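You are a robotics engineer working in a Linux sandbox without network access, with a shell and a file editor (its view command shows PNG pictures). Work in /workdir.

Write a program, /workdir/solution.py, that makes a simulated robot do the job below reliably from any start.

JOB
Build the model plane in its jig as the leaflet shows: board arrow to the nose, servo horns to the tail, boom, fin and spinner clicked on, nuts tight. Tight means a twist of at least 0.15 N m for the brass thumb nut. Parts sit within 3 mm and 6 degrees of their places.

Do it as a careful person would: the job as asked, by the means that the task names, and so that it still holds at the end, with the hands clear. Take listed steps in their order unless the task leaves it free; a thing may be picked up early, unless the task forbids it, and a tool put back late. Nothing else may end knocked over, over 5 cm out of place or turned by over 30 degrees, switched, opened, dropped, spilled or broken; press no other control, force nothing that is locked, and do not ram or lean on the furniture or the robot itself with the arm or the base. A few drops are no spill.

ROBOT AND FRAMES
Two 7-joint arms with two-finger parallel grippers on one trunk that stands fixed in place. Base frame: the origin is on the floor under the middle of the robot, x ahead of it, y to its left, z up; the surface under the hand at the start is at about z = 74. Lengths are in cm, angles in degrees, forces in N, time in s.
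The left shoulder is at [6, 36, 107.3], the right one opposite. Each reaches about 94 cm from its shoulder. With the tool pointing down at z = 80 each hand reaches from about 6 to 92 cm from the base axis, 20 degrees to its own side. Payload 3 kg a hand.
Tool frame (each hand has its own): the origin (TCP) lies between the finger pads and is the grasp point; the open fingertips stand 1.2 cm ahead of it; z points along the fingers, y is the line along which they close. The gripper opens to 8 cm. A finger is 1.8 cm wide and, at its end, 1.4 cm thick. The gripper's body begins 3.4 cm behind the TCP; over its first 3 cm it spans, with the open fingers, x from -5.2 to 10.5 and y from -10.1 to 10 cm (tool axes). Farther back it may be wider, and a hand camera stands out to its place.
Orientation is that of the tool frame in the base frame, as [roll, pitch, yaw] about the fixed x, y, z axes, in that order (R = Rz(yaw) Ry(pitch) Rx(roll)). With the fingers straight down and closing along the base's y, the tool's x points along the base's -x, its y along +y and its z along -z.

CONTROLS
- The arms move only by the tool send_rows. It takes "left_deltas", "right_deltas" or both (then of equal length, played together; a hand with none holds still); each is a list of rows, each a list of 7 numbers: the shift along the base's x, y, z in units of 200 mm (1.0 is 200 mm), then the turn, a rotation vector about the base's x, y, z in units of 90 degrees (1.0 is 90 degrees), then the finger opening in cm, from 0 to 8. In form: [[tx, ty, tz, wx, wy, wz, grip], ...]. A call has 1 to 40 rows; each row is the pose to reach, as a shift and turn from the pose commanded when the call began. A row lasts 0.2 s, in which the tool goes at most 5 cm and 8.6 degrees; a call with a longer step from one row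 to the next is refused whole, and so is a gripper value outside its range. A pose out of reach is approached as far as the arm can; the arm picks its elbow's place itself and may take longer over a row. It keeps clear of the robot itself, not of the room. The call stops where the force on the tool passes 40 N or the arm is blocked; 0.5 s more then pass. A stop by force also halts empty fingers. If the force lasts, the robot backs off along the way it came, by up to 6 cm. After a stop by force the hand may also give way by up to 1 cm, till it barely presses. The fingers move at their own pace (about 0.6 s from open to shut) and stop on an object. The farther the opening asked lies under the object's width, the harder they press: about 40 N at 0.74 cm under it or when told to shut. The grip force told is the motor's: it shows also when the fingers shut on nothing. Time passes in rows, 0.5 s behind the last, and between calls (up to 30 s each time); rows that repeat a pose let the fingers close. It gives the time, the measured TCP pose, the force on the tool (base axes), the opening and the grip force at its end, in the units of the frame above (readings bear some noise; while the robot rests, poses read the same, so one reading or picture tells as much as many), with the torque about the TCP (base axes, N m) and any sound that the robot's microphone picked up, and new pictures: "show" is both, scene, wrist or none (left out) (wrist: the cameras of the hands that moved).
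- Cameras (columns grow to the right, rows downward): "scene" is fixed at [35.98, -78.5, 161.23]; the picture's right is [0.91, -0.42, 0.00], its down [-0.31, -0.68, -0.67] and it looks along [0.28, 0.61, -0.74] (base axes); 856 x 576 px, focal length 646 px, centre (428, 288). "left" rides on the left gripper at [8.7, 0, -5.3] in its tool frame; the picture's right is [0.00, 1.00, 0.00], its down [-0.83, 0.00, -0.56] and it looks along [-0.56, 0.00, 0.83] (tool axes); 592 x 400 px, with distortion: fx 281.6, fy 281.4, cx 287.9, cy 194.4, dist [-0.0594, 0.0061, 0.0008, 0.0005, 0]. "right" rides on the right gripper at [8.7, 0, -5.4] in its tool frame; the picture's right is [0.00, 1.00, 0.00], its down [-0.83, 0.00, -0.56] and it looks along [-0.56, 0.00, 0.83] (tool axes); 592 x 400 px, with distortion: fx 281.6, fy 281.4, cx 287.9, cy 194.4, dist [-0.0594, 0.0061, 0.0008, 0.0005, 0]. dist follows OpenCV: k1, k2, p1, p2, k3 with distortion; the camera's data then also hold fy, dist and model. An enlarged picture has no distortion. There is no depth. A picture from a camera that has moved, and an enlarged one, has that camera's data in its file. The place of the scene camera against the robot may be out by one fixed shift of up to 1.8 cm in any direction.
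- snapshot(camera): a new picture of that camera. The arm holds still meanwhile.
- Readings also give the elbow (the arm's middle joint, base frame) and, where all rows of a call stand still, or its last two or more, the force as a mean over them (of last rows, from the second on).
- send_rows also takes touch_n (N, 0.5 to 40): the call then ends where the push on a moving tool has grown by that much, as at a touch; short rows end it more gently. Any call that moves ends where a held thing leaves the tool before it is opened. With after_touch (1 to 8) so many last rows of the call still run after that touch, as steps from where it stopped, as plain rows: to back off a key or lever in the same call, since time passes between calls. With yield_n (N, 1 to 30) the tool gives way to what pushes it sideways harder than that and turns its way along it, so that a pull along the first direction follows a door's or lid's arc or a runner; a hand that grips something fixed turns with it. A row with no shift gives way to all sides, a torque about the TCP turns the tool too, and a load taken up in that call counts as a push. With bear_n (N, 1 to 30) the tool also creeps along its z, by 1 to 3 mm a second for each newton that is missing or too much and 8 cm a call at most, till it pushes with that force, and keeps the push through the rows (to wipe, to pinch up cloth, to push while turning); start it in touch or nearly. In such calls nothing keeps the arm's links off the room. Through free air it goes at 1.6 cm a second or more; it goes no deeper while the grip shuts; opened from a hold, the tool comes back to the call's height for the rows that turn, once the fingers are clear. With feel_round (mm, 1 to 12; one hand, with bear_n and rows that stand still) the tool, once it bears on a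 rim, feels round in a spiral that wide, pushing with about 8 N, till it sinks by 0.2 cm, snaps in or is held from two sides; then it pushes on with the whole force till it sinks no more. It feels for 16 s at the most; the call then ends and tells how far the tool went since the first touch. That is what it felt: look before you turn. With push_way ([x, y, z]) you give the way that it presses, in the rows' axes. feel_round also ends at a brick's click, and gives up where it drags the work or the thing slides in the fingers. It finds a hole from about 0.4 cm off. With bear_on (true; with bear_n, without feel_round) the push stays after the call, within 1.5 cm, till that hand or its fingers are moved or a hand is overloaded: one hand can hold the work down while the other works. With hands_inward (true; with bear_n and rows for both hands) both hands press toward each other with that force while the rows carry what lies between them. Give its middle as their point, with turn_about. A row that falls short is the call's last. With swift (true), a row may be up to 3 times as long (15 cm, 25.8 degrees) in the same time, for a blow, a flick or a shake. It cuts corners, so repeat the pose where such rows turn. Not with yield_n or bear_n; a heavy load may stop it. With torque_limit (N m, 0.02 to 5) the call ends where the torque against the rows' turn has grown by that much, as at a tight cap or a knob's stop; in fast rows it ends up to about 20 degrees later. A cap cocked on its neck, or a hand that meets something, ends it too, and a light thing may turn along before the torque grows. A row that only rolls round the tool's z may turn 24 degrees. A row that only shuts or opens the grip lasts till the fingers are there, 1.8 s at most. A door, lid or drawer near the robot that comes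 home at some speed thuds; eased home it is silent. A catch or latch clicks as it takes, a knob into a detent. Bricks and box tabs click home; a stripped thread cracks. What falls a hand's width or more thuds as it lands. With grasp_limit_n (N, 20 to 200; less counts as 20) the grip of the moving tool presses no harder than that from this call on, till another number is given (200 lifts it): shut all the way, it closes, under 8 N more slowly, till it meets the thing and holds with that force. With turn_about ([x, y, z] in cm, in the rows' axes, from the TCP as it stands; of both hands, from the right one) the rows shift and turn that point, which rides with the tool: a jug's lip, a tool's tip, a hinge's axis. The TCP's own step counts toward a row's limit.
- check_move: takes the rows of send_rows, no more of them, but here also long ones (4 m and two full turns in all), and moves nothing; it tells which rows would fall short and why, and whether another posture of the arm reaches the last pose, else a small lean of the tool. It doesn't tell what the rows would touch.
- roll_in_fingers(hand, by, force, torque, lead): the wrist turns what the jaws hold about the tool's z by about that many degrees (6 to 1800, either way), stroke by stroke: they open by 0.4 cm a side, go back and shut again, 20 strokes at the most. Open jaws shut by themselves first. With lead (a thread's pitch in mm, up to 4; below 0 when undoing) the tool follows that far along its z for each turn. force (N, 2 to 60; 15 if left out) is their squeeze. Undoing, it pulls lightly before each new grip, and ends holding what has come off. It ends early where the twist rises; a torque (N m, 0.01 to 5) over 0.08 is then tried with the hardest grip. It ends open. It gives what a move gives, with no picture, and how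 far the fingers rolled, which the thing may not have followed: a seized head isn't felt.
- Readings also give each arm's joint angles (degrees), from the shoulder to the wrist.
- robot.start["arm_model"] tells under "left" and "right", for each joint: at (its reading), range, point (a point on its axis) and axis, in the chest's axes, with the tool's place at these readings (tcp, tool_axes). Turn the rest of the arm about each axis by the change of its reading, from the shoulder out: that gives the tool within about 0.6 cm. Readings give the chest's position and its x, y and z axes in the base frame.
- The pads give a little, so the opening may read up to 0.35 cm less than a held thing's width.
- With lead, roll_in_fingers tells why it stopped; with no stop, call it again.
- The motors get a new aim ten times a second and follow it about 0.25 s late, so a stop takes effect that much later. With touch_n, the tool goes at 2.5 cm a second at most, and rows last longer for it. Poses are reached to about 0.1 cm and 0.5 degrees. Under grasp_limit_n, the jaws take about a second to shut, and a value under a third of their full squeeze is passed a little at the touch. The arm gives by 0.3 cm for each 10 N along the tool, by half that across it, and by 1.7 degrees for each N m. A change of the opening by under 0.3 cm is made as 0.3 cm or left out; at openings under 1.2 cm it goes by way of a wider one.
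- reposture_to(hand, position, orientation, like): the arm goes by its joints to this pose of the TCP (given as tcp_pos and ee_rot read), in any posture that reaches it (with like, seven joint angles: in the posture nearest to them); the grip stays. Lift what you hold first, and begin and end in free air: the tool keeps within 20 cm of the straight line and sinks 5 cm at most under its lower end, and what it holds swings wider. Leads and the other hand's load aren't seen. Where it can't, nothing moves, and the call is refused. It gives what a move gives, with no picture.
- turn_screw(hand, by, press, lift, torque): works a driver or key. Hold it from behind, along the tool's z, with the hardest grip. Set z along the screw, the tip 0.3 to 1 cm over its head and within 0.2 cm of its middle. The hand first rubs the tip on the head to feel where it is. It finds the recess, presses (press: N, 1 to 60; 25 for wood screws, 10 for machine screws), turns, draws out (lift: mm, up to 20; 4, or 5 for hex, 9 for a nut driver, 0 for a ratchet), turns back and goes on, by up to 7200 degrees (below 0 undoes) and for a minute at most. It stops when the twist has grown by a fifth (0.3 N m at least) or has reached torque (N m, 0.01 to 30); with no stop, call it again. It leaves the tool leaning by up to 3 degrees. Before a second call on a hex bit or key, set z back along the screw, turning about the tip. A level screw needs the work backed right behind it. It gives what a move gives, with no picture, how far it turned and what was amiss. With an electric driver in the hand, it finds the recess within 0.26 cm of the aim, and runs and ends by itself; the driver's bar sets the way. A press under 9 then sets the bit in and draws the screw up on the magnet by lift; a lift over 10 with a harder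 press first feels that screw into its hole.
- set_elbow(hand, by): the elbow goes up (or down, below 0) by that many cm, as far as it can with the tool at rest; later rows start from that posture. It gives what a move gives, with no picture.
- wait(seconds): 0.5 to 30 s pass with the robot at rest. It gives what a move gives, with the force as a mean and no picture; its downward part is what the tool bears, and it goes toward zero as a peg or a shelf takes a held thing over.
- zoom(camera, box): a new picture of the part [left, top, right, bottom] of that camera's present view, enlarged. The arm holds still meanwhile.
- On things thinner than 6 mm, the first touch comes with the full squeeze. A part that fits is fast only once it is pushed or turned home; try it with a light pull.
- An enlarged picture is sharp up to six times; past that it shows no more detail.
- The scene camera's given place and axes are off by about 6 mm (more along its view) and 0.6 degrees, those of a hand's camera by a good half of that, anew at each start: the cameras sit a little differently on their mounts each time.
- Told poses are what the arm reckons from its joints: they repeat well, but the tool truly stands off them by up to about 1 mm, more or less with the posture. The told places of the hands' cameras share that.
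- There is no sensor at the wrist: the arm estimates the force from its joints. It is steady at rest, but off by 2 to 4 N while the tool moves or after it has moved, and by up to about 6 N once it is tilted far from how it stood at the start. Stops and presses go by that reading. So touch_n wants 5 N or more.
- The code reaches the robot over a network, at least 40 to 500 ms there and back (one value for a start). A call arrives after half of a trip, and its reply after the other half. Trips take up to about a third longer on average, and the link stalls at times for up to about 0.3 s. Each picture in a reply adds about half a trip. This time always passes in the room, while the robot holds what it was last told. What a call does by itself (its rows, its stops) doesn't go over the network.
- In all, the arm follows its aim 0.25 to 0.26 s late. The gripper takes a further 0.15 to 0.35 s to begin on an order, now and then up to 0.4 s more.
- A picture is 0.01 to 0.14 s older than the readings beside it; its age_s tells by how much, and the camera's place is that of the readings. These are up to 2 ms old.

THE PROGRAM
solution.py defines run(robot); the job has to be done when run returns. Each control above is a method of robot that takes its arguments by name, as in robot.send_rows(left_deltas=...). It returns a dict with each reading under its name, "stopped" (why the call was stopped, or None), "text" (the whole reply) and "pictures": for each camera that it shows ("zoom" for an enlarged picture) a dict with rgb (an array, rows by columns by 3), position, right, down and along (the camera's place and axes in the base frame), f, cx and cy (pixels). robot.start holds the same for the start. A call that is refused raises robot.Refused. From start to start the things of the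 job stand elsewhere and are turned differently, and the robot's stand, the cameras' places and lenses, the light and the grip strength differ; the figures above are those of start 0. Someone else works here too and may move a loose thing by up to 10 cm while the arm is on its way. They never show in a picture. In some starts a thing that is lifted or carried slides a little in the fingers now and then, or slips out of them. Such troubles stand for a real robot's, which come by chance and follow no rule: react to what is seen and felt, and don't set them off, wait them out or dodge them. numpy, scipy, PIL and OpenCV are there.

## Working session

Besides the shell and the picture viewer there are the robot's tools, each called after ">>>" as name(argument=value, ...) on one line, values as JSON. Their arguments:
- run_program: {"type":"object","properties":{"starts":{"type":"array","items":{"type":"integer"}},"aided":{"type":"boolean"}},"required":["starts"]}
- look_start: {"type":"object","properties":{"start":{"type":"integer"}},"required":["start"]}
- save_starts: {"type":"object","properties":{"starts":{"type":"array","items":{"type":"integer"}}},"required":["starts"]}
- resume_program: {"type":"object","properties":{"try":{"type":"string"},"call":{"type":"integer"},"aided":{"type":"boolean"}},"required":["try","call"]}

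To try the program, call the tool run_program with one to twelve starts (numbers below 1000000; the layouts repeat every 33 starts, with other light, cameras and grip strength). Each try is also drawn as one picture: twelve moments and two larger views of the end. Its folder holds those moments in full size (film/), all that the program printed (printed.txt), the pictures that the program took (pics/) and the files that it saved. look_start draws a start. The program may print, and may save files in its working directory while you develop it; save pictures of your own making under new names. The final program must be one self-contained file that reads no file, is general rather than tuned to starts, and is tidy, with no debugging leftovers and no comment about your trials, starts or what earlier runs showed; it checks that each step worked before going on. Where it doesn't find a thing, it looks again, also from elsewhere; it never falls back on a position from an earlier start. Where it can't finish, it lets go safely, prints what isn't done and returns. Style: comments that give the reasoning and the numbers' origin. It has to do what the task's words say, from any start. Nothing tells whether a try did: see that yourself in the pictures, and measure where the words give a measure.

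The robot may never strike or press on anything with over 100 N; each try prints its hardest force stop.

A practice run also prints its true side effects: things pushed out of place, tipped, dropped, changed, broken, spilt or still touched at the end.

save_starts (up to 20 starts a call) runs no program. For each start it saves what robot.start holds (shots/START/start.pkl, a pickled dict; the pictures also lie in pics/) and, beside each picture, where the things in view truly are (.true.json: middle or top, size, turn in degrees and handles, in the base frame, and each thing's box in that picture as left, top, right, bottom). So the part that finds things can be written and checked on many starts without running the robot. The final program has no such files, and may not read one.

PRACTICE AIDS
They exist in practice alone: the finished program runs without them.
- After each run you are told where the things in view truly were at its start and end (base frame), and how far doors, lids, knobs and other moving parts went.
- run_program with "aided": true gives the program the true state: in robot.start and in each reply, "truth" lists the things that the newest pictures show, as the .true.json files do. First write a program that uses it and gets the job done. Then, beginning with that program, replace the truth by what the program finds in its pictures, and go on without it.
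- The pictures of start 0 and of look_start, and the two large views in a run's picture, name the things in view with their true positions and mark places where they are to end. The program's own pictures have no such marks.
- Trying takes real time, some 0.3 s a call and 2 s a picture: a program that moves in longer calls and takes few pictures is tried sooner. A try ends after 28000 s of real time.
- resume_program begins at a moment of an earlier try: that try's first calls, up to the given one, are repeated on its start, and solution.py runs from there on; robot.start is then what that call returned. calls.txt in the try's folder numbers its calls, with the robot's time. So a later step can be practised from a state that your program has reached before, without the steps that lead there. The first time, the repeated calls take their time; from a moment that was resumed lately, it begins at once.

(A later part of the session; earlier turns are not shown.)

```bash
cd /workdir && cat src/i_plan.py dev/rec.py dev/resume.py dev/s3.py dev/x1.py
```

```text
# ----------------------------------------------------------------------------------------------
# Choosing arm and grip for a part, and the stops on the table that it may need on its way.
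# ----------------------------------------------------------------------------------------------

# From this far back along the tool the camera sees a part at 37 degrees to the fingers.
HOVER = 6.5


def lean(R):
    """The cost of tool axes: fingers straight down are best, and the line that they close along should be level."""
    down, tilt = np.degrees(np.arccos(np.clip(-R[..., 2, 2], -1, 1))), np.degrees(np.arcsin(np.minimum(np.abs(R[..., 2, 1]), 1)))
    return np.where((down < 92) & (tilt < 17), (down / 55) ** 2 + (tilt / 15) ** 2, np.inf)


class Stance:
    """An arm's way to stand at a part in the pose T: the margins' costs over a grip's shifts, and all other cost."""

    def __init__(self, T, crowding, cost):
        self.T, self.crowding, self.cost = T, crowding, cost


class Station:
    """Where a part is taken or left: any of some poses, which it leaves or enters by the shift `out`."""

    def __init__(self, bench, poses, obstacles, margins, out=3 * Z, upright=False):
        self.bench, self.poses, self.obstacles, self.margins = bench, np.array(poses), obstacles, margins
        self.out, self.upright, self.known = out, upright, {}
        middle = self.poses[:, :3, 3].mean(0)
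        self.points = obstacles.points[np.sum((obstacles.points - middle) ** 2, 1) < 34 ** 2]
        self.arms = [arm for arm in bench.arms if np.linalg.norm((middle - arm.chain.shoulder)[:2]) < 104]

    def leans(self, grip):
        costs = lean(self.poses @ grip.T)
        return np.where(costs < 1e-3, costs, np.inf) if self.upright else costs

    def stances(self, grip, arm):
        """The few best ways for that arm to stand here with that grip."""
        if grip not in self.known:
            self.known[grip] = [Stance(T, grip.crowding(T, self.points, self.bench.plane[2, 3], self.margins)
                                       + np.where(self.upright * grip.sideways, np.inf, 0)[:, None], cost)
                                for T, cost in zip(self.poses, self.leans(grip)) if cost < np.inf]
        if (grip, arm) not in self.known:
            found, other = [], self.bench.other(arm)
            for stance in self.known[grip]:
                costs = grip.costs + stance.crowding
                tool = stance.T @ grip.at(costs.argmin())
                if costs.min() < np.inf and np.linalg.norm((tool[:3, 3] - arm.chain.shoulder)[:2]) < 90:
                    q, strain = arm.chain.posture(tool)
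                    if strain < 8 and self.obstacles.arm_gap(arm.chain.balls(q), other.balls(other.parked)) > -0.5:
                        found.append((costs.min(), Stance(stance.T, stance.crowding, stance.cost + 0.4 * strain)))
            self.known[grip, arm] = [stance for _, stance in sorted(found, key=lambda f: f[0] + f[1].cost)[:5]]
        return self.known[grip, arm]

    def margin(self, cost):
        return next(margin for margin in self.margins if margin.cost == cost)


class Move:
    """One arm carries a part from `source` to `goal`, with the tool at `hold` in the part's frame."""

    def __init__(self, arm, grip, take, taken, put, left):
        costs = grip.costs + taken.crowding + left.crowding
        index = costs.argmin()
        self.cost = costs.flat[index] + taken.cost + left.cost
        if self.cost < np.inf:
            self.arm, self.grip, self.hold, self.source, self.goal = arm, grip, grip.at(index), taken.T, left.T
            self.take, self.put = take, put
            self.opening = min(grip.width + 2 * take.margin(taken.crowding.flat[index]).pads, 8)
            self.release = min(grip.width + 2 * put.margin(left.crowding.flat[index]).pads, 8)

    def __lt__(self, other):
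        return self.cost < other.cost

    def works(self, bench):
        """Follows the whole move through, and keeps the poses and postures at its `hover` and `above` its goal."""
        def follow(T, q, shifted):
            for s in (0.25, 0.5, 0.75, 1):
                here, last = shift(*s * shifted) @ T, q
                q = None if last is None else self.arm.chain.posture(here, last)[0]
                if q is None or np.abs(q - last).max() > 30:
                    return None
            return here, q

        taking, leaving = ((T, self.arm.chain.posture(T)[0]) for T in (self.source @ self.hold, self.goal @ self.hold))
        self.hover, self.above = follow(*taking, -HOVER * taking[0][:3, 2]), follow(*leaving, self.put.out)
        return bool(self.hover and self.above and follow(*leaving, -HOVER / 2 * leaving[0][:3, 2]) and bench.route(
            self.arm, taking, self.above, self.take.obstacles, self.grip.width, (self.grip.shape, inv(self.hold))))


def moves(kind, take, put):
    """The moves from one station to another, about in the order of their cost."""
    bounds = [(grip.cost + take.leans(grip).min() + put.leans(grip).min(), grip) for grip in kind.grips]
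    waiting = []
    for bound, grip in sorted((b for b in bounds if b[0] < np.inf), key=lambda b: b[0]):
        # What a grip costs beyond this bound is seldom under 0.5.
        while waiting and waiting[0].cost < bound + 0.5:
            yield heapq.heappop(waiting)
        for arm in take.arms:
            if arm in put.arms and grip.costs.min() < np.inf:
                for taken in take.stances(grip, arm):
                    for move in (Move(arm, grip, take, taken, put, left) for left in put.stances(grip, arm)):
                        if move.cost < np.inf:
                            heapq.heappush(waiting, move)
    yield from sorted(waiting)


class Planner(Bench):
    def __init__(self, robot):
        super().__init__(robot)
        self.steps, spare = leaflet_steps(), list(self.parts)
        for step in self.steps:
            step.part = spare.pop([part.kind for part in spare].index(step.kind))

    def target(self, step):
        """Where the step's part belongs, and the way out from there."""
        base = self.plane if step.on is None else step.on.part.T if step.on.part.mounted else self.target(step.on)[0]
        return base @ step.place, base[:3, :3] @ step.out

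    def coming(self, steps):
        """The parts of those steps that are still to do, as they will stand."""
        return [(step.kind.shape, self.target(step)[0]) for step in steps if not step.part.mounted]

    def source(self, part, T, obstacles):
        return Station(self, [T @ S for S in part.kind.alike], obstacles, TAKING)

    def seat(self, step, obstacles, short=0.0):
        """The station at the step's place, or `short` of it for a grip that can't go the whole way."""
        T, out = self.target(step)
        return Station(self, [shift(*short * out) @ T @ S for S in step.kind.alike], obstacles, LEAVING,
                       (step.lead + 1 - short) * out, step.fix == "thread")

    def spots(self, part):
        """Free places on the table, best first: in easy reach of both arms, and away from the plane as it will be."""
        things = Obstacles(self.plane, self.things(part) + self.coming(self.steps))
        spots = apply(self.plane, list(itertools.product(np.arange(-46, 40, 2.0), np.arange(-36 + part.shape.radius, 20, 2), [0])))
        free = cKDTree(things.points[:, :2]).query(spots[:, :2])[0] - part.shape.radius
        reach = np.array([np.linalg.norm((spots - arm.chain.shoulder)[:, :2], axis=1) for arm in self.arms])
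        costs = np.maximum(reach.max(0) - 62, 0) / 8 + np.maximum(45 - reach.min(0), 0) / 6 + np.maximum(9 - free, 0) / 2 \
            + np.linalg.norm(spots - part.T[:3, 3], axis=1) / 60
        chosen = []
        for spot in spots[np.argsort(costs)][(free > 2)[np.argsort(costs)]]:
            if len(chosen) < 2 and all(np.linalg.norm(spot - other) > 12 for other in chosen):
                chosen.append(spot)
        return chosen

    def stops(self, part, obstacles):
        """Stations on the table, for each way that the part can lie.  The hand can turn a part by some 85 degrees
        between two stops, so the part may also be left on an edge, to rock the last 14 degrees by itself."""
        stations, table = [], self.plane[2, 3]
        for spot in self.spots(part):
            for rest in part.kind.rests:
                centred = shift(*-apply(rest, part.shape.middle)[:2]) @ rest
                tilts = [turn(axis, 14 * s) for axis in (X, Y) for s in SIDES]
                for count, rocks in ((18, [np.eye(4)]), (8, tilts))[:1 + (rest[2, :3] @ part.T[2, :3] < 0.7)]:
                    poses = [part.kind.grounded(shift(*spot) @ S @ rock @ centred, table) for S in spins(count) for rock in rocks]
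                    stations.append(Station(self, poses, obstacles, LEAVING[:1]))
        return stations

    def onward(self, part, take, via, seats, count, limit):
        """The first move of a way to one of the seats by `count` of the stops, whose last move costs under the limit."""
        if not count:
            for seat in seats:
                cheap = itertools.takewhile(lambda move: move.cost < limit, moves(part.kind, take, seat))
                sound = (move for move in cheap if move.cost + 3 * move.grip.cost < limit)
                for move in itertools.islice(sound, 12):
                    if move.works(self):
                        return move
            return None
        for stop in via:
            tried = []
            for move in itertools.islice(moves(part.kind, take, stop), 80):
                if len(tried) < 5 and time.process_time() < self.patience \
                        and not any(part.kind.same(move.goal, goal, 1, 50) for goal in tried) and move.works(self):
                    tried.append(move.goal)
                    there = self.source(part, part.kind.settled(move.goal, self.plane[2, 3]), (stop if count > 1 else seats[0]).obstacles)
                    if self.onward(part, there, via, seats, count - 1, limit):
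                        return move
        return None

    def plan(self, step, away=False):
        """The next move for the step's part and whether it mounts it, as things will stand at the step's turn.
        With `away`, the part has to leave its place now."""
        part, earlier = step.part, self.steps[:self.steps.index(step)]
        now = self.obstacles(part)
        then = Obstacles(self.plane, self.things(part, *[s.part for s in earlier if not s.part.mounted]) + self.coming(earlier))
        seats = [self.seat(step, then, short) for short in (0, 0.55) if step.lead > short + 0.5 and not (short and step.fix == "thread")]
        # A part that lies where the plane will grow has to go elsewhere first.
        ahead = self.coming(earlier)
        in_way = away or ahead and Obstacles(self.plane, ahead).gap(part.shape, part.T) < 1.5
        takes, via = (self.source(part, part.T, then), self.source(part, part.T, now)), self.stops(part, now)
        # A stop on the table is worth it where it leads to a much better hold.
        for count, limit in ((0, 5), (1, 5), (0, 14), (1, 14), (2, 14)):
            self.patience = time.process_time() + 12
            move = (count or not in_way) and self.onward(part, takes[count > 0], via, seats, count, limit)
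            if move:
                return move, not count
        # What lies upside down is first turned onto its side.
        for stop in via if part.T[2, 2] < -0.7 else ():
            for move in itertools.islice(moves(part.kind, takes[1], stop), 12) if abs(stop.poses[0][2, 2]) < 0.5 else ():
                if move.works(self):
                    return move, False
        return None, False

    def blockers(self, step, staying):
        """The steps of the loose parts that leave the hand no room at this step's part."""
        near = {other: other.part.T for other in self.steps if other is not step and other not in staying
                and not other.part.mounted and other.part.T is not None
                and np.linalg.norm((other.part.T - step.part.T)[:3, 3]) < 20 + other.kind.shape.radius}
        for other in near:
            other.part.T = None
        move, _ = self.plan(step, away=True)
        for other, T in near.items():
            other.part.T = T
        if move is None:
            return []
        tools = [move.source @ move.hold @ shift(0, 0, -back) for back in np.linspace(0, HOVER, 5)]
        gaps = {other: min(min(Obstacles(self.plane, [(other.kind.shape, T)]).hand_gaps(tool, move.opening)) for tool in tools)
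                for other, T in near.items()}
        return sorted(gaps, key=gaps.get)[:1]


import pickle as _pk, time as _tm, traceback as _tb
np.set_printoptions(precision=2, suppress=True, linewidth=200)
def _pack(o):
    o = dict(o)
    if o.get("pictures"):
        o["pictures"] = {k: {**v, "rgb": cv2.imencode(".png", np.ascontiguousarray(v["rgb"]))[1].tobytes()} for k, v in o["pictures"].items()}
    return o
class Recorder:
    """dev only: keeps every call and reply"""
    def __init__(self, robot):
        self._r, self.start, self.Refused = robot, robot.start, robot.Refused
        self._f = open("log.pkl", "wb"); self.n = 0
        self.note("start", _pack(robot.start))
    def note(self, *a):
        _pk.dump(a, self._f); self._f.flush()
    def __getattr__(self, name):
        def call(**kw):
            try: o = getattr(self._r, name)(**kw)
            except self.Refused as e:
                self.note("refused", name, kw, str(e)); print("REFUSED", name, str(e)[:200]); raise
            self.n += 1; self.t = o.get("t") or self.__dict__.get("t")
            self.note("call", name, kw, _pack(o))
            return o
        return call
def guarded(f):
    def run(robot):
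        robot = Recorder(robot); t0 = _tm.time()
        try: f(robot)
        except Exception:
            _tb.print_exc(limit=-3)
        print(robot.n, "calls, sim %.0f s, real %.0f s" % (getattr(robot, "t", 0) or 0, _tm.time() - t0))
    return run

import warnings; warnings.filterwarnings('ignore',message='Gimbal')
def show(T): return np.r_[T[:3,3],Rotation.from_matrix(T[:3,:3]).as_euler('xyz',degrees=True)]
def describe(m):
    t=lambda T:'%+.0f'%(np.degrees(np.arccos(np.clip(-T[2,2],-1,1)))*(1 if T[2,0]>=0 else -1))
    return f"{m.arm.side[0]} c{m.cost:.1f} w{m.grip.width:.1f}+{m.opening-m.grip.width:.1f}/{m.release-m.grip.width:.1f} {t(m.source@m.hold)}>{t(m.goal@m.hold)} h{m.hold[:3,3]}"
def state_of(b):
    return dict(plane=b.plane, leaflet=b.leaflet, cams=[(a.camera.error, a.camera.cast) for a in b.arms], parts=[p.T for p in b.parts],
                mounted=[p.mounted for p in b.parts], arms=[(a.aim, a.opening, a.clicks) for a in b.arms], n=b.robot.n)
def harness(b):
    f = open("log.txt", "w"); states = []
    def log(*w): f.write("%d " % b.robot.n + " ".join(map(str, w)) + "\n"); f.flush()
    def checkpoint():
        states.append(state_of(b)); _pk.dump(states, open("states.pkl", "wb"))
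        if len(states) == 1: _pk.dump(states[0], open("state.pkl", "wb"))
    b.log, b.checkpoint = log, checkpoint
def restore(b, S):
    b.plane, b.leaflet = S["plane"], S["leaflet"]
    for a, (e, c), (aim, op, ck) in zip(b.arms, S["cams"], S["arms"]): a.camera.error, a.camera.cast, a.aim, a.opening, a.clicks = e, c, aim, op, ck
    for p, T, m in zip(b.parts, S["parts"], S["mounted"]): p.T, p.mounted = T, m
def said(arm): return " / ".join(arm.reply["text"].split("chest axes")[1].split("\n")[1:])[:420]
def resumed(robot, blob):
    import base64, zlib
    start, S = _pk.loads(zlib.decompress(base64.b64decode(blob)))
    robot._f.seek(0); robot._f.truncate(); robot.note("start", start)
    for _ in range(S["n"]): robot.note("call", "old", {}, {})
    robot.n = S["n"]
    robot.start = {**start, "pictures": {k: {**v, "rgb": cv2.imdecode(np.frombuffer(v["rgb"], np.uint8), 1)} for k, v in start["pictures"].items()}}
    b = Job(robot); harness(b); restore(b, S); o = robot.wait(seconds=0.5)
    for a in b.arms: a.read(o)
    b.checkpoint(); return b
"usage: resume.py run [call [code]]: lists the checkpoints, or builds solution.py to go on from one"
import sys,pickle,glob,base64,zlib,subprocess,numpy as np,cv2
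d=sorted(glob.glob(f'/workdir/runs/{sys.argv[1]}*'))[-1]; states=pickle.load(open(d+'/states.pkl','rb'))
if len(sys.argv)<3: print(d,sorted({(S['n'],sum(S['mounted'])) for S in states})); sys.exit()
S=[S for S in states if S['n']==int(sys.argv[2])][-1]; start=pickle.load(open(d+'/log.pkl','rb'))[1]
start['pictures']={k:{**v,'rgb':cv2.imencode('.png',np.zeros_like(cv2.imdecode(np.frombuffer(v['rgb'],np.uint8),1)))[1].tobytes()} for k,v in start['pictures'].items()}
blob=base64.b64encode(zlib.compress(pickle.dumps((start,S)))).decode()
code=open('/workdir/dev/'+sys.argv[3]).read() if len(sys.argv)>3 else 'def go_on(b): b.build()\n'
open('/workdir/dev/s5.py','w').write(code+f'\n@guarded\ndef run(robot):\n    go_on(resumed(robot,"{blob}"))\n')
subprocess.run([sys.executable,'/workdir/dev/build.py','s5.py'])

@guarded
def run(robot):
    b = Job(robot); harness(b); b.take_stock(); b.checkpoint(); b.build()
def go_on(b):
    part = b.steps[11].part; table = b.plane[2, 3]
    move, _ = b.plan(b.steps[11]); arm = move.arm
    b.travel(arm, *move.hover); arm.jaws(move.opening); T = b.sight(arm, part, move, move.source, 0.5)
    s = np.sign(move.hold[1, 3]); y = move.hold[:3, 1]; z = -s * Y; R = pose(np.c_[np.cross(y, z), y, z], (0, 0, 0))
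    b.travel(arm, T @ shift(0, s * 5, 0.3) @ R)
    for limit, tip, top in ((20, 0.55, 1.0), (200, 0.55, 1.0), (200, 0.3, 1.0), (200, 0.55, 1.6), (200, 0.3, 1.6), (20, -0.3, 1.0), (200, -0.3, 1.0), (20, -0.3, 1.6)):
        tool = T @ shift(0, s * (tip + 1.2), top - 0.9) @ R
        arm.go(tool @ shift(0, 0, -1), 0.6); arm.feel(tool, 8, 0.3); arm.rows([arm.aim] * 3, 0, grasp_limit_n=limit)
        print(limit, tip, top, apply(inv(T), arm.tool[:3, 3]), arm.gap, arm.reply[arm.side + "_grasp_force"], arm.reply.get("heard"))
        if arm.reply.get("heard"): break
        arm.jaws(move.opening)
    arm.picture(arm.tool[:3, 3], 3); arm.jaws(6); arm.go(arm.aim @ shift(0, 0, -4)); arm.picture(T[:3, 3], 4)
```

```bash
cd /workdir && cat src/c_vision.py src/d_find.py dev/lib.py dev/sf.py dev/h6.py; ls runs | tail -12
```

```text
# ----------------------------------------------------------------------------------------------
# Pictures, and fitting a shape's edges to them.
# ----------------------------------------------------------------------------------------------

# Colours against the bare table's (which counts as grey of value 1): hue and its tolerance in degrees,
# then the spans of saturation and value.  Taken from the parts' pixels under different lights.
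PAINTS = {"white": (0, 180, -1, 0.2, 1.27, 99), "black": (0, 180, -1, 2, 0, 0.42), "slate": (0, 180, -1, 0.22, 0.25, 0.78),
          "grey": (0, 180, -1, 0.22, 0.3, 0.88), "yellow": (47, 9, 0.5, 2, 0.3, 99), "brass": (46, 10, 0.42, 2, 0.2, 99),
          "orange": (19, 8, 0.42, 2, 0.3, 99), "red": (0, 11, 0.42, 2, 0.25, 99), "card": (31, 8, 0.24, 0.54, 0.6, 99),
          "wood": (32, 10, 0.26, 0.7, 0.25, 99), "purple": (262, 20, 0.17, 2, 0.3, 99), "blue": (221, 17, 0.35, 2, 0.25, 99),
          "mint": (135, 28, 0.11, 0.4, 0.8, 99), "green": (138, 22, 0.36, 2, 0.3, 99)}


def ramp(value, edge, width):
    return np.clip((value - edge) / width + 0.5, 0, 1)


class Camera:
    """What is known about one camera: how it sits against its told place, and how it shows the table's grey."""

    def __init__(self):
        self.error, self.cast = np.eye(4), None


class Picture:
    """One picture as from a plain pinhole camera.  T is the camera's pose: x right, y down, z ahead."""

    def __init__(self, data, camera, hand=()):
        rgb = np.ascontiguousarray(data["rgb"][:, :, :3])
        self.height, self.width = rgb.shape[:2]
        # The told centre counts from the picture's corner, OpenCV from the first pixel's middle.
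        self.f, self.centre = float(data["f"]), np.array([data["cx"], data["cy"]], float) - 0.5
        if data.get("dist") is not None:
            K = np.array([[self.f, 0, self.centre[0]], [0, data.get("fy", self.f), self.centre[1]], [0, 0, 1]])
            plain = K.copy()
            plain[1, 1] = self.f
            maps = cv2.initUndistortRectifyMap(K, np.array(data["dist"], float), None, plain,
                                               (self.width, self.height), cv2.CV_32FC1)
            rgb = cv2.remap(rgb, *maps, cv2.INTER_CUBIC, borderMode=cv2.BORDER_REPLICATE)
        self.rgb, self.camera, self.hand = rgb, camera, list(hand)
        axes = np.array([data["right"], data["down"], data["along"]], float).T
        self.told = pose(Rotation.from_matrix(axes).as_matrix(), data["position"])

    @property
    def T(self):
        return self.told @ self.camera.error

    @property
    def eye(self):
        return self.T[:3, 3]

    @cached_property
    def smooth(self):
        return cv2.GaussianBlur(self.rgb.astype(np.float32), (0, 0), 0.8)

    def scale(self, point):
        """Pixels to the cm at that point."""
        return self.f / max(apply(inv(self.T), point)[2], 3)

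    def pixels(self, local):
        """Where points given in the camera's frame show."""
        return self.centre + self.f * local[..., :2] / np.maximum(local[..., 2:], 1e-3)

    def project(self, points):
        return self.pixels(apply(inv(self.T), points))

    def inside(self, uv, border=0):
        return (uv[..., 0] >= border) & (uv[..., 0] <= self.width - 1 - border) \
            & (uv[..., 1] >= border) & (uv[..., 1] <= self.height - 1 - border)

    def on_level(self, uv, z):
        """The points at height z that show at these pixels."""
        uv = np.asarray(uv, float)
        rays = np.concatenate([(uv - self.centre) / self.f, np.ones(uv.shape[:-1] + (1,))], -1) @ self.T[:3, :3].T
        return self.eye + rays * (z - self.eye[2]) / np.minimum(rays[..., 2:], -1e-3)

    def covered(self, things, grown=0):
        """A mask of the pixels that these (shape, pose) pairs cover, grown by so many pixels."""
        mask = np.zeros((self.height, self.width), np.uint8)
        for shape, T in things:
            M = inv(self.T) @ T
            for solid in shape.solids:
                local = apply(M, solid.points)
                front, back = local[local[:, 2] >= 1], local[local[:, 2] < 1]
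                if len(front):
                    # What reaches behind the camera is cut off 1 cm ahead of it.
                    cuts = front[:, None] + (back - front[:, None]) * (front[:, None, 2:] - 1) / (front[:, None, 2:] - back[:, 2:])
                    uv = self.pixels(np.vstack([front, cuts.reshape(-1, 3)]))
                    cv2.fillConvexPoly(mask, cv2.convexHull((uv * 8).astype(np.int32)), 1, cv2.LINE_8, 3)
        return cv2.dilate(mask, np.ones((2 * grown + 1,) * 2, np.uint8)) > 0

    def paints(self, hidden):
        """For each paint, how well each pixel agrees with it (0 to 255).  Most of what isn't hidden is table."""
        rgb = cv2.GaussianBlur(self.rgb.astype(np.float32), (0, 0), 0.6) + 1
        few, bare = rgb[::6, ::6], ~hidden[::6, ::6] | hidden.all()
        if self.camera.cast is None:
            self.camera.cast = np.median(few[bare] / few[bare].mean(1, keepdims=True), axis=0)
        few = few / self.camera.cast
        bare &= np.ptp(few, axis=2) < 0.2 * few.max(2)
        # The table's brightness varies with shadows: take the median over a third of a radian round each pixel.
        level = np.where(bare, few.max(2), np.median(few.max(2)[bare]) if bare.any() else 128)
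        if self.f < 700:
            level = cv2.medianBlur(np.clip(level, 1, 255).astype(np.uint8), int(self.f / 36) * 2 + 1)
            level = cv2.resize(level.astype(np.float32), (self.width, self.height))[..., None]
        else:
            level = np.float32(np.median(level))
        hue, saturation, value = cv2.split(cv2.cvtColor(rgb / self.camera.cast / level, cv2.COLOR_RGB2HSV))
        return {name: (255 * ramp(tolerance, np.abs((hue - h + 180) % 360 - 180), 5 if tolerance < 180 else 1e-3)
                       * ramp(saturation, s0, 0.08) * ramp(s1, saturation, 0.08)
                       * ramp(value, v0, 0.15 * v0 + 1e-3) * ramp(v1, value, 0.15)).astype(np.uint8)
                for name, (h, tolerance, s0, s1, v0, v1) in PAINTS.items()}


class Trace:
    """The edges of a shape that should show in a picture, and the steps in colour found beside them.

    `reach` is how many pixels to either side are searched; `others` are (shape, pose) pairs that may hide it.
    """

    def __init__(self, picture, shape, T, reach, others=(), most=500, region=None):
        self.picture = picture
        M = inv(picture.T) @ T
        eye = inv(M)[:3, 3]
        rays = unit(eye - shape.at)
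        c1, c2 = np.sum(shape.n1 * rays, 1), np.sum(shape.n2 * rays, 1)
        i = np.flatnonzero(np.where(shape.smooth, c1 * c2 < 0, np.maximum(c1, c2) > 0.1))
        if region is not None:
            i = i[region(shape.at[i])]
        local = apply(M, shape.at[i])
        uv = picture.pixels(local)
        seen = (local[:, 2] > 1) & picture.inside(uv, 4)
        i, local, uv = i[seen], local[seen], uv[seen]
        tangent = picture.pixels(local + shape.along[i] @ M[:3, :3].T * shape.length[i, None]) - uv
        run = np.cumsum(np.linalg.norm(tangent, axis=1))
        spacing = max(2.5, run[-1] / (1.5 * most)) if len(run) else 1
        pick = np.flatnonzero(np.diff(np.floor(run / spacing), prepend=0) > 0)
        pick = pick[~shape.hides(eye, shape.at[i[pick]])]
        for other, place in [*others, *picture.hand]:
            N = inv(place) @ T
            pick = pick[~other.hides(apply(N, eye), apply(N, shape.at[i[pick]]), other.slack)]
        self.index = i[pick]
        self.at, self.uv, self.tangent = shape.at[self.index], uv[pick], unit(tangent[pick])
        self.outline = (c1 * c2)[self.index] < 0
        self.normal = self.tangent[:, ::-1] * (1, -1)
        self._search(int(np.ceil(reach)) + 1)

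    def _search(self, reach, keep=4):
        n = len(self.at)
        self.offset, self.strength = np.zeros((n, keep)), np.zeros((n, keep))
        if not n:
            return
        s = np.arange(-reach - 1, reach + 2)
        line = self.uv[:, None] + s[None, :, None] * self.normal[:, None]
        profile = sum(cv2.remap(self.picture.smooth, (line + k * self.tangent[:, None]).astype(np.float32), None,
                                cv2.INTER_LINEAR, borderMode=cv2.BORDER_REPLICATE) for k in (-1.5, 0, 1.5)) / 3
        step = np.linalg.norm(profile[:, 2:] - profile[:, :-2], axis=2) / (2 * np.sqrt(3))
        before, here, after = step[:, :-2], step[:, 1:-1], step[:, 2:]
        # A peak counts by how far it stands over its flanks, which leaves out soft shadows.
        padded = np.pad(step, ((0, 0), (3, 3)), mode="edge")
        flank = (padded[:, 1:-7] + padded[:, 7:-1]) / 2
        peak = np.where((here >= before) & (here > after), np.maximum(here - 0.7 * flank, 0), 0)
        best = np.argsort(-peak, axis=1)[:, :keep]
        fine = 0.5 * (before - after) / np.minimum(before - 2 * here + after, -1e-6)
        rows = np.arange(n)[:, None]
        self.offset[:, :best.shape[1]] = best - (reach - 1) + np.clip(fine[rows, best], -0.5, 0.5)
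        # Grain gives steps of under 1 grey level a pixel; from about 4 on, a step is surely an edge.
        self.strength[:, :best.shape[1]] = peak[rows, best] ** 2 / (peak[rows, best] ** 2 + 2.0 ** 2)

    def misfit(self, M, sigma):
        """For the shape at pose M in the camera's frame: each point's distance to its edge in pixels,
        how much to trust that, and the distance's derivative by the point's place in the camera's frame."""
        local = apply(M, self.at)
        moved = np.sum((self.picture.pixels(local) - self.uv) * self.normal, 1)
        gaps = self.offset - moved[:, None]
        chance = self.strength * np.exp(-0.5 * (gaps / sigma) ** 2)
        total = chance.sum(1)
        gap = (chance * gaps).sum(1) / (total + 1e-12)
        scale = self.picture.f / local[:, 2:]
        slope = np.c_[self.normal * scale, -np.sum(self.normal * local[:, :2], 1, keepdims=True) * scale / local[:, 2:]]
        return gap, total / (total + 0.25), slope

    def support(self, M, sigma=1.0):
        """For each point, how surely an edge lies within about sigma pixels of it (0 to 1)."""
        moved = np.sum((self.picture.pixels(apply(M, self.at)) - self.uv) * self.normal, 1)
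        return (self.strength * np.exp(-0.5 * ((self.offset - moved[:, None]) / sigma) ** 2)).max(1)


class Fit:
    """A shape's pose, moved so that its edges fall on those in the pictures.

    `spread` says how far off the pose T may be: three shifts and three angles, in `axes`, about `pivot`.
    `slack` is how far beside each edge to search (cm).  Afterwards `T` is the pose, `moved` the nudge that led
    to it, `covariance` that nudge's, and `support` the share of the `count` edge points that were found.
    """

    def __init__(self, shape, T, pictures, spread, slack, axes=np.eye(4), pivot=None, others=(), region=None):
        middle = apply(T, shape.middle) if pivot is None else pivot
        spread = np.r_[spread[:3], np.radians(spread[3:])]
        self.T, self.frame, self.moved, self.covariance = T, pose(axes, middle), np.zeros(6), np.diag(spread ** 2)
        self.support, self.count = 0.0, 0
        reach = slack
        while True:
            traces = [Trace(p, shape, self.T, min(reach * p.scale(middle) + 2, 70), others, region=region) for p in pictures]
            traces = [t for t in traces if len(t.at) >= 8]
            if not traces:
                return
            # The shapes are right to about 0.15 mm, and no edge is found to better than a pixel.
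            floor = [max(1.0, 0.015 * t.picture.scale(middle)) for t in traces]
            sigmas = [max(low, reach * t.picture.scale(middle) / 3) for low, t in zip(floor, traces)]
            if reach == slack:
                self.moved = self._guess(traces, sigmas, spread, slack)
                sigmas = [max(low, sigma / 2) for low, sigma in zip(floor, sigmas)]
            for _ in range(5):
                self.T = self.frame @ nudge(self.moved) @ inv(self.frame) @ T
                H, b = np.diag(spread ** -2), -self.moved / spread ** 2
                for t, sigma in zip(traces, sigmas):
                    gap, trust, J = self._slopes(t, sigma)
                    # Errors along an edge go together: a picture is worth some 40 separate measurements.
                    weight = trust * min(1, 40 / len(gap)) / (sigma / 2) ** 2
                    # An outline that is 0.06 mm too wide all round shows just like one that is nearer.
                    swell = np.sum(unit(t.uv - t.uv.mean(0)) * t.normal, 1) * 0.006 * t.picture.scale(middle)
                    pull = (J - np.outer(swell, (swell * weight) @ J) / (swell ** 2 @ weight + 1)).T * weight
                    H, b = H + pull @ J, b + pull @ gap
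                self.moved += np.linalg.solve(H, b)
            self.T = self.frame @ nudge(self.moved) @ inv(self.frame) @ T
            if reach < slack and sigmas == floor:
                break
            reach /= 2.5
        found = np.concatenate([t.support(inv(t.picture.T) @ self.T, 1.3 * sigma) for t, sigma in zip(traces, sigmas)])
        self.support, self.count, self.covariance = found.mean(), len(found), np.linalg.inv(H)

    def _slopes(self, trace, sigma):
        to_camera = inv(trace.picture.T)
        gap, trust, slope = trace.misfit(to_camera @ self.T, sigma)
        slope = slope @ (to_camera @ self.frame)[:3, :3]
        return gap, trust, np.c_[slope, np.cross(apply(inv(self.frame) @ self.T, trace.at) - self.moved[:3], slope)]

    def _guess(self, traces, sigmas, spread, slack):
        """The best of many trial nudges, lest an edge be drawn to its neighbour."""
        lever = np.linalg.norm(apply(inv(self.frame) @ self.T, traces[0].at), axis=1).mean()
        size = np.minimum(spread, slack / 2 / np.array([1, 1, 1, lever, lever, lever]))
        draws = size * np.random.default_rng(0).normal(size=(600, 6)) * np.linspace(0, 1.2, 600)[:, None] ** 0.5
        score = -0.5 * np.sum((draws / spread) ** 2, 1)
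        for t, sigma in zip(traces, sigmas):
            few = slice(None, None, len(t.at) // 150 + 1)
            moved = draws @ self._slopes(t, sigma)[2][few].T
            near = t.strength[few] * np.exp(-2 * ((t.offset[few] - moved[..., None]) / sigma) ** 2)
            score += near.max(2).mean(1) * min(len(t.at), 100)
        return draws[score.argmax()]


# ----------------------------------------------------------------------------------------------
# Finding things by their colours.
# ----------------------------------------------------------------------------------------------

class View:
    """A picture's colours, with the pixels struck out that known things cover."""

    def __init__(self, picture, known):
        self.picture = picture
        self.hidden = picture.covered([*known, *picture.hand], 2)
        self.paints = np.array(list(picture.paints(self.hidden).values()))

    def strike(self, shape, T):
        self.hidden |= self.picture.covered([(shape, T)], 2)

    def sample(self, paint, points):
        """How well the pixels at these points agree with the paints of these numbers, and whether they are in view."""
        T = self.picture.T.astype(points.dtype)
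        uv = self.picture.pixels((points - T[:3, 3]) @ T[:3, :3])
        inside = self.picture.inside(uv)
        u, v = np.where(inside, np.moveaxis(uv, -1, 0) + 0.5, 0).astype(int)
        seen = inside & ~self.hidden[v, u]
        return seen * self.paints[paint, v, u] / np.float32(255), seen

    def blobs(self, paint, z, area):
        """The patches of that paint, taken to lie at height z: how unlike the area (cm2) each is, and its middle."""
        mask = (self.paints[list(PAINTS).index(paint)] > 127) & ~self.hidden
        _, _, stats, centres = cv2.connectedComponentsWithStats(mask.astype(np.uint8))
        points = self.picture.on_level(centres[1:], z)
        depth = np.maximum(apply(inv(self.picture.T), points)[:, 2], 1)
        unlike = np.abs(np.log(stats[1:, cv2.CC_STAT_AREA] * (depth / self.picture.f) ** 2 / area))
        return [blob for blob in zip(unlike, points) if blob[0] < 2.3]


class Pattern:
    """Coloured spots on a shape in one way of lying, to be laid over views."""

    def __init__(self, shape, rest, key, spots=350):
        area = sum(solid.hull.area for solid in shape.solids)
        points, normals, paints = shape.surface(np.sqrt(area / spots))
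        sky = apply(inv(rest), [*ring(0, 0, 40, 28, 6), (0, 0, 50)])
        open_sky = np.mean([~shape.hides(eye, points + 0.02 * normals) for eye in sky], 0)
        points, normals = apply(rest, points), normals @ rest[:3, :3].T
        keep = np.array([paint in PAINTS for paint in paints]) & (open_sky > 0.2)
        self.points, self.normals = points[keep], normals[keep]
        self.paint = np.array([list(PAINTS).index(paint) for paint in paints[keep]])
        # Open faces show their paint best, and a small patch of another paint tells more than its size.
        self.weight = open_sky[keep] ** 2
        self.weight /= np.sqrt(np.bincount(self.paint, self.weight))[self.paint]
        self.weight /= self.weight.sum()
        keyed = (paints[keep] == key) * (np.clip(self.normals[:, 2], 0, 1) + 0.1) * open_sky[keep]
        self.shape, self.rest, self.key, self.shows = shape, rest, key, keyed.any()
        if self.shows:
            self.anchor, self.area = keyed @ self.points / keyed.sum(), keyed.sum() * area / spots

    def placed(self, x, y, z, yaw):
        return shift(x, y, z) @ turn(Z, np.degrees(yaw)) @ shift(*-self.anchor[:2]) @ self.rest

    def agreement(self, views, trials, z):
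        """For rows of (x, y, yaw): the weight of the spots that show their paint, and of those that show at all."""
        R = spin(Z, trials[:, 2]).astype(np.float32)
        points = (self.points - (*self.anchor[:2], -z)).astype(np.float32) @ R.swapaxes(1, 2)
        points[..., :2] += trials[:, None, :2]
        normals = self.normals.astype(np.float32) @ R.swapaxes(1, 2)
        right, seen = np.zeros((2, len(trials)))
        for view in views:
            facing = (normals @ unit(view.picture.eye - points.mean(1)).astype(np.float32)[..., None])[..., 0]
            weight = self.weight * np.maximum(facing, 0)
            agree, shows = view.sample(self.paint, points)
            right += np.sum(weight * agree, 1)
            seen += np.sum(weight * shows, 1)
        return right, seen

    def search(self, views, seed, z, yaws):
        """The best places near the seed, each turned another way: (merit, share of the spots that agree, pose)."""
        at = np.r_[seed[:2], z + self.anchor[2]]
        views = [v for v in views if v.picture.inside(v.picture.project(at), -40)]
        trials = np.c_[np.tile(seed[:2], (len(yaws), 1)), yaws]
        right, seen = self.agreement(views, trials, z)
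        merit = right - 0.5 * seen
        peaks = np.flatnonzero((merit >= np.roll(merit, 1)) & (merit >= np.roll(merit, -1)) & (right > 0.3 * seen))
        steps = np.array(list(itertools.product((0, -1, 1), repeat=3)), float)
        radius = np.linalg.norm(self.points - self.anchor, axis=1).max()
        found = []
        for best in trials[peaks[np.argsort(-merit[peaks])[:3]]]:
            for step in min(0.25 * radius, 1.2) * np.array([1, 1, 0.7, 0.5, 0.3, 0.2, 0.1]):
                near = best + steps * (step, step, step / radius)
                right, seen = self.agreement(views, near, z)
                i = np.argmax(right - 0.5 * seen)
                best = near[i]
            found.append((right[i] - 0.5 * seen[i], right[i] / (seen[i] + 0.03), self.placed(*best[:2], z, best[2])))
        return found


def candidates(patterns, views, z, allowed):
    """Places on the level z where one of the patterns fits the views, best first."""
    found = []
    for pattern in patterns:
        seeds = []
        blobs = [blob for view in views for blob in view.blobs(pattern.key, z + pattern.anchor[2], pattern.area)]
        for _, point in sorted(blobs, key=lambda blob: blob[0]):
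            if allowed(point) and all(np.linalg.norm(point - seed) > 0.5 + 0.2 * pattern.shape.radius for seed in seeds):
                seeds.append(point)
        for seed in seeds[:12]:
            found += pattern.search(views, seed, z, np.radians(np.arange(0, 360, 10)))
    return sorted(found, key=lambda f: -f[0])
import os; os.environ["OPENBLAS_NUM_THREADS"]="1"
import warnings; warnings.filterwarnings('ignore',message='Gimbal')
import sys,pickle,json,glob,time
sys.path.insert(0,'/workdir/dev')
for _f in sorted(glob.glob('/workdir/src/*.py')): exec(compile(open(_f).read(),_f,'exec'))
from ms import mont
np.set_printoptions(precision=2,suppress=True,linewidth=190)
def show(T): return np.r_[T[:3,3],Rotation.from_matrix(T[:3,:3]).as_euler('xyz',degrees=True)]
def tp(o,s): return pose(Rotation.from_euler('xyz',o[s+'_ee_rot'],degrees=True).as_matrix(),o[s+'_tcp_pos'])
def overlay(p,items,sc=1,others=(),sig=1.3):
    im=cv2.resize(p.rgb,None,fx=sc,fy=sc,interpolation=cv2.INTER_CUBIC)
    for sh,T in items:
        t=Trace(p,sh,T,3*sig,[(a,b) for a,b in list(items)+list(others) if a is not sh or b is not T],most=1500)
        if not len(t.at): continue
        su=t.support(inv(p.T)@T,sig)
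        for uv,s in zip(t.uv,su):
            u,v=((uv+.5)*sc-.5).round().astype(int); im[v,u]=(0,255,0) if s>.4 else (255,0,0); im[v,min(u+1,im.shape[1]-1)]=im[v,u]
    return im
def unpack(o):
    o=dict(o)
    if o.get('pictures'): o['pictures']={k:{**v,'rgb':cv2.imdecode(np.frombuffer(v['rgb'],np.uint8),1)} for k,v in o['pictures'].items()}
    return o
def rundir(r):
    return r if os.path.isdir(r) else sorted(glob.glob(f'/workdir/runs/{r}'))[-1]
def readlog(r):
    L=[]
    with open(rundir(r)+'/log.pkl','rb') as f:
        while True:
            try: L.append(pickle.load(f))
            except EOFError: return L
class Fake:
    class Refused(Exception): pass
    def __init__(s,st): s.start=st
def survey_of(r,count=14):
    L=readlog(r); st=unpack(L[0][1]); b=Bench(Fake(st)); first=[Picture(st['pictures'][a.side],a.camera,fingers(a.tool,8)) for a in b.arms]; P=[]
    for e in L[1:]:
        if e[0]!='call': continue
        o=unpack(e[3])
        if 'left_tcp_pos' in o:
            for a in b.arms: a.read(o); a.aim=a.tool
        elif e[1]=='snapshot' and len(P)<count:
            a=b.arms[e[2]['camera']=='right']; P.append(Picture(o['pictures'][a.side],a.camera,fingers(a.tool,a.gap)))
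            if len(P)==count: break
    return b,first,P
def bench_of(r):
    d=rundir(r)
    with open(d+'/log.pkl','rb') as f: st=unpack(pickle.load(f)[1])
    S=pickle.load(open(d+'/state.pkl','rb')); b=(Job if 'Job' in globals() else Planner)(Fake(st))
    b.plane,b.leaflet=S['plane'],S['leaflet']
    for a,(e,c) in zip(b.arms,S['cams']):
        a.camera.error,a.camera.cast=e,c; a.aim=a.tool=a.parking; a.q=a.chain.posture(a.parking)[0]
    for p,T in zip(b.parts,S['parts']): p.T=None if T is None else p.kind.grounded(T,b.plane[2,3])
    return b
class Log:
    """a run's calls; at(n) puts the bench's arms as they were after call n and gives that call's picture"""
    def __init__(s,r):
        s.d=rundir(r); L=readlog(r); s.calls=[e for e in L if e[0]=='call']; s.states=pickle.load(open(s.d+'/states.pkl','rb'))
        s.b=Job(Fake(unpack(L[0][1]))); s.b.log=lambda *a:None
    def state(s,n):
        S=[S for S in s.states if S['n']<=n][-1]; b=s.b; b.plane,b.leaflet=S['plane'],S['leaflet']
        for a,(e,c) in zip(b.arms,S['cams']): a.camera.error,a.camera.cast=e,c
        for p,T,m in zip(b.parts,S['parts'],S['mounted']): p.T,p.mounted=T,m
        return b
    def at(s,n):
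        o=next(e[3] for e in s.calls[n-1::-1] if 'left_tcp_pos' in e[3])
        for a in s.b.arms: a.read(o); a.aim=a.tool
        e=s.calls[n-1]; s.arm=s.b.arms[(e[2].get('camera') or e[2].get('hand') or ('left' if 'left_deltas' in e[2] else 'right'))=='right']
        if e[3].get('pictures'): return Picture(list(unpack(e[3])['pictures'].values())[0],s.arm.camera,fingers(s.arm.tool,s.arm.gap))
exec(open('/workdir/dev/lib.py').read())
np.set_printoptions(precision=3)
class N:
    def __init__(s,p): s.__dict__.update(p)
def sfit(build,par,free,groups,sig=(4,2.5,1.5)):
    """groups: dict(T, pics, others, sd=(6 numbers, about the part's own axes)); fits the sizes and each group's pose"""
    B=lambda p:build(N(p))
    for g in groups: g.setdefault('x',np.zeros(6)); g.setdefault('sd',(1,1,1,5,5,5)); g.setdefault('others',())
    for sg in sig:
        sh=B(par); D=[]
        for k in free:
            s2=B({**par,k:par[k]+.003})
            if len(s2.at)==len(sh.at) and np.abs(s2.at-sh.at).max()<.02: D.append((s2.at-sh.at)/.003)
            else:
                f=lambda s:np.c_[s.at,(s.n1+s.n2)*.3,np.abs(s.along)*.3]
                j=cKDTree(f(s2)).query(f(sh))[1]; d=s2.at[j]-sh.at; d-=s2.along[j]*np.sum(d*s2.along[j],1,keepdims=True); d[np.linalg.norm(d,axis=1)>.008]=0; D.append(d/.003)
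        D=np.array(D).reshape(len(free),len(sh.at),3); dp=np.zeros(len(free)); TR=[]
        for gi,g in enumerate(groups):
            for p in g['pics']:
                px=max(1,sg*p.scale(g['T'][:3,3])/150); t=Trace(p,sh,g['T'],3*px+1,g['others'],most=900)
                if len(t.at)>10: TR.append((gi,t,px,t.at.copy()))
        n=len(free)+6*len(groups)
        for it in range(8):
            H=np.zeros((n,n)); b=np.zeros(n); st=[]
            for gi,t,px,at0 in TR:
                M=inv(t.picture.T)@groups[gi]['T']; t.at=at0+np.einsum('k,knj->nj',dp,D[:,t.index]); gap,w,sl=t.misfit(M,px); so=sl@M[:3,:3]
                J=np.zeros((len(gap),n)); J[:,:len(free)]=np.einsum('nj,knj->nk',so,D[:,t.index]); o=len(free)+6*gi; J[:,o:o+6]=np.c_[so,np.cross(t.at,so)]
                st.append((np.sum(w*gap**2),w.sum(),len(w))); w=w*min(1,100/len(w)); H+=J.T@(J*w[:,None]); b+=J.T@(gap*w)
            pr=np.r_[np.full(len(free),100.),np.ravel([np.r_[g['sd'][:3],np.radians(g['sd'][3:])]**-2. for g in groups])]
            b[len(free):]-=pr[len(free):]*np.ravel([g['x'] for g in groups]); C=np.linalg.inv(H+np.diag(pr)); x=C@b; dp+=x[:len(free)]
            for gi,g in enumerate(groups): d=x[len(free)+6*gi:][:6]; g['T']=g['T']@nudge(d); g['x']+=d
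        for k,d in zip(free,dp): par[k]+=d
    st=np.array(st).sum(0); print(f'rms {np.sqrt(st[0]/st[1]):.2f} px, matched {st[1]/st[2]:.2f}',{k:'%.3f~%.3f'%(par[k],np.sqrt(C[i,i])) for i,k in enumerate(free)})
    return B(par)
def look(sh,groups,cols=3,sc=.85,most=6): mont([overlay(p,[(sh,g['T'])],1,g['others'],1.5) for g in groups for p in g['pics']][:most],cols,'a',sc)
def on_plane(p,uv,F,axis,c):
    "the point with coordinate `axis` = c in frame F that shows at uv"
    M=inv(F)@p.T; d=M[:3,:3]@np.r_[(np.array(uv)-p.centre)/p.f,1]; return M[:3,3]+d*(c-M[axis,3])/d[axis]
exec(open('/workdir/dev/sf.py').read())
g=Log('024_start0'); b=g.state(251)
P=[g.at(n) for n in (255,258)]; T=shift(*g.arm.tool[:2,3],74.0); q=g.at(264); T2=g.arm.tool@inv(shift(0,0,1.42)@DOWN)
par=dict(r=1.22,h=1.3,z0=.3,rt=1.14,c=.06,hr=.38,rb=1.2)
def sp(p): return Shape([lathe(0,0,[(p.z0,p.rb),(p.h-p.c,p.r),(p.h,p.rt)],'brass',48)],[hole(0,0,p.h,p.hr)],step=.04)
G=[dict(T=T,pics=P,sd=(1,1,.03,.1,.1,.1)),dict(T=T2,pics=[q],sd=(1,1,1,.5,.5,.1))]
for x in G: x['T']=Fit(sp(N(par)),x['T'],x['pics'],(.1,.1,.03,.1,.1,.1),.3).T
sh=sfit(sp,par,['h','c','hr','r','z0','rt'],G,(3,2.5,2,1.5))
print(G[0]['T'][:3,3],show(inv(g.arm.tool)@G[1]['T']@DOWN)); look(sh,G,3,.9)
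017_start0
018_start3
019_start0
020_start0
021_start0
022_start0
023_start0
024_start0
025_start0
026_start0
027_start0
028_start0
```

```bash
cd /workdir && ls runs/026_start0 && tail -32 runs/026_start0/log.txt | cut -c1-330 && cat runs/026_start0/printed.txt | tail -20
```

```text
calls.txt
film
film.png
log.pkl
log.txt
pics
printed.txt
solution.py
state.pkl
states.pkl
376   in left 0.14 of 1.63 [-0.5  0.6  1.2] stopped in row 11 (left hand): the force on the tool changed 0
377   press 14 [ 0.05 -0.06 -0.06] [-2.39  1.69 10.88] 
378   press 22 [ 0.    0.   -0.08] [-6.46  2.35 19.54] heard: snap
382   base 0.81/310 [0.06 0.06 0.07] [ 0.34  0.11 -0.09] [0.02 0.12 0.1 ]
382   seat 0.84/560 [ 0.04 -0.01  0.01] [-0.18 -0.19  0.14]
382 tailplane mount l c0.5 w1.6+1.2/0.7 +0>+0 h[-0.    0.    1.65]
389   sight 0.70/1286 [ 0.04 -0.01 -0.08] [ 0.08  0.09 -0.11]
393   sight 0.63/1250 [ 0.01  0.07 -0.06] [-0.01  0.04 -0.04]
394   shut gap 1.51 of 1.60 39.9
400   hold 0.59 0.59/1260 [ 0.07 -0.16 -0.  ] [-0.29  0.15  0.01] [ 0.08 -0.16 -0.01] [-0.28  0.16  0.02]
400   base 0.84/281 [ 0.11  0.1  -0.01] [ 0.62 -0.21 -0.22] [0.03 0.3  0.42]
402   in left 0.11 of 2.40 [-0.1  1.9  1.8]  1
406   base 0.82/327 [0.1  0.13 0.09] [ 0.31 -0.03 -0.09] [0.03 0.17 0.2 ]
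406   seat 0.64/1238 [-0.04  0.02  0.01] [-0.12 -0.49 -0.24]
406 fin mount l c2.9 w4.4+1.2/0.7 +46>-50 h[0.   1.21 1.19]
413   sight 0.70/328 [ 0.18  0.05 -0.  ] [-0.01  0.01 -0.38]
417   sight 0.63/737 [ 0.   -0.03  0.01] [ 0.04 -0.09  0.07]
418   shut gap 3.92 of 4.40 33.0
425   hold 0.65 0.66/614 [ 0.07 -0.09 -0.01] [ 0.41 -0.59 -0.29] [-0.34  0.09  0.31] [ 1.91 -0.06  1.01]
425   base 0.86/413 [0.09 0.09 0.12] [0.29 0.29 0.38] [0.26 0.02 0.04]
427   in left 0.62 of 0.65 [ 1.   0.4 -1.1] stopped in row 6 (left hand): the force on the tool changed  1
428   on left -0.56 [ 0.45 -0.11  0.34] [1.14 0.41 5.81] 2 heard: snap / stopped in row 3 (left hand): it sank and bears again, or is held from two sides; the commanded pose is now the measured one
432   base 0.86/315 [-0.12 -0.16  0.1 ] [0.31 0.41 0.09] [0.44 0.11 0.09]
432   seat 0.66/573 [-0.22 -0.21  0.05] [ 2.31  0.92 -4.62]
432 red-tipped wing mount r c0.8 w1.8+1.2/0.7 -0>+0 h[-0.   0.   3.2]
432   TROUBLE no free way for the left arm
433 red-tipped wing mount r c0.8 w1.8+1.2/0.7 -0>+0 h[-0.   0.   3.2]
433   TROUBLE no free way for the left arm
433 red-tipped wing mount r c0.8 w1.8+1.2/0.7 -0>+0 h[-0.   0.   3.2]
433   TROUBLE no free way for the left arm
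433 red-tipped wing mount r c0.8 w1.8+1.2/0.7 -0>+0 h[-0.   0.   3.2]
433   TROUBLE no free way for the left arm
Traceback (most recent call last):
  File "solution.py", line 1768, in take
    self.park(self.other(arm))
    ~~~~~~~~~^^^^^^^^^^^^^^^^^
  File "solution.py", line 1359, in park
    self.travel(arm, arm.parking, arm.parked)
    ~~~~~~~~~~~^^^^^^^^^^^^^^^^^^^^^^^^^^^^^^
  File "solution.py", line 1351, in travel
    raise Trouble(f"no free way for the {arm.side} arm")
<run_path>.Trouble: no free way for the left arm
433 calls, sim 811 s, real 152 s
```

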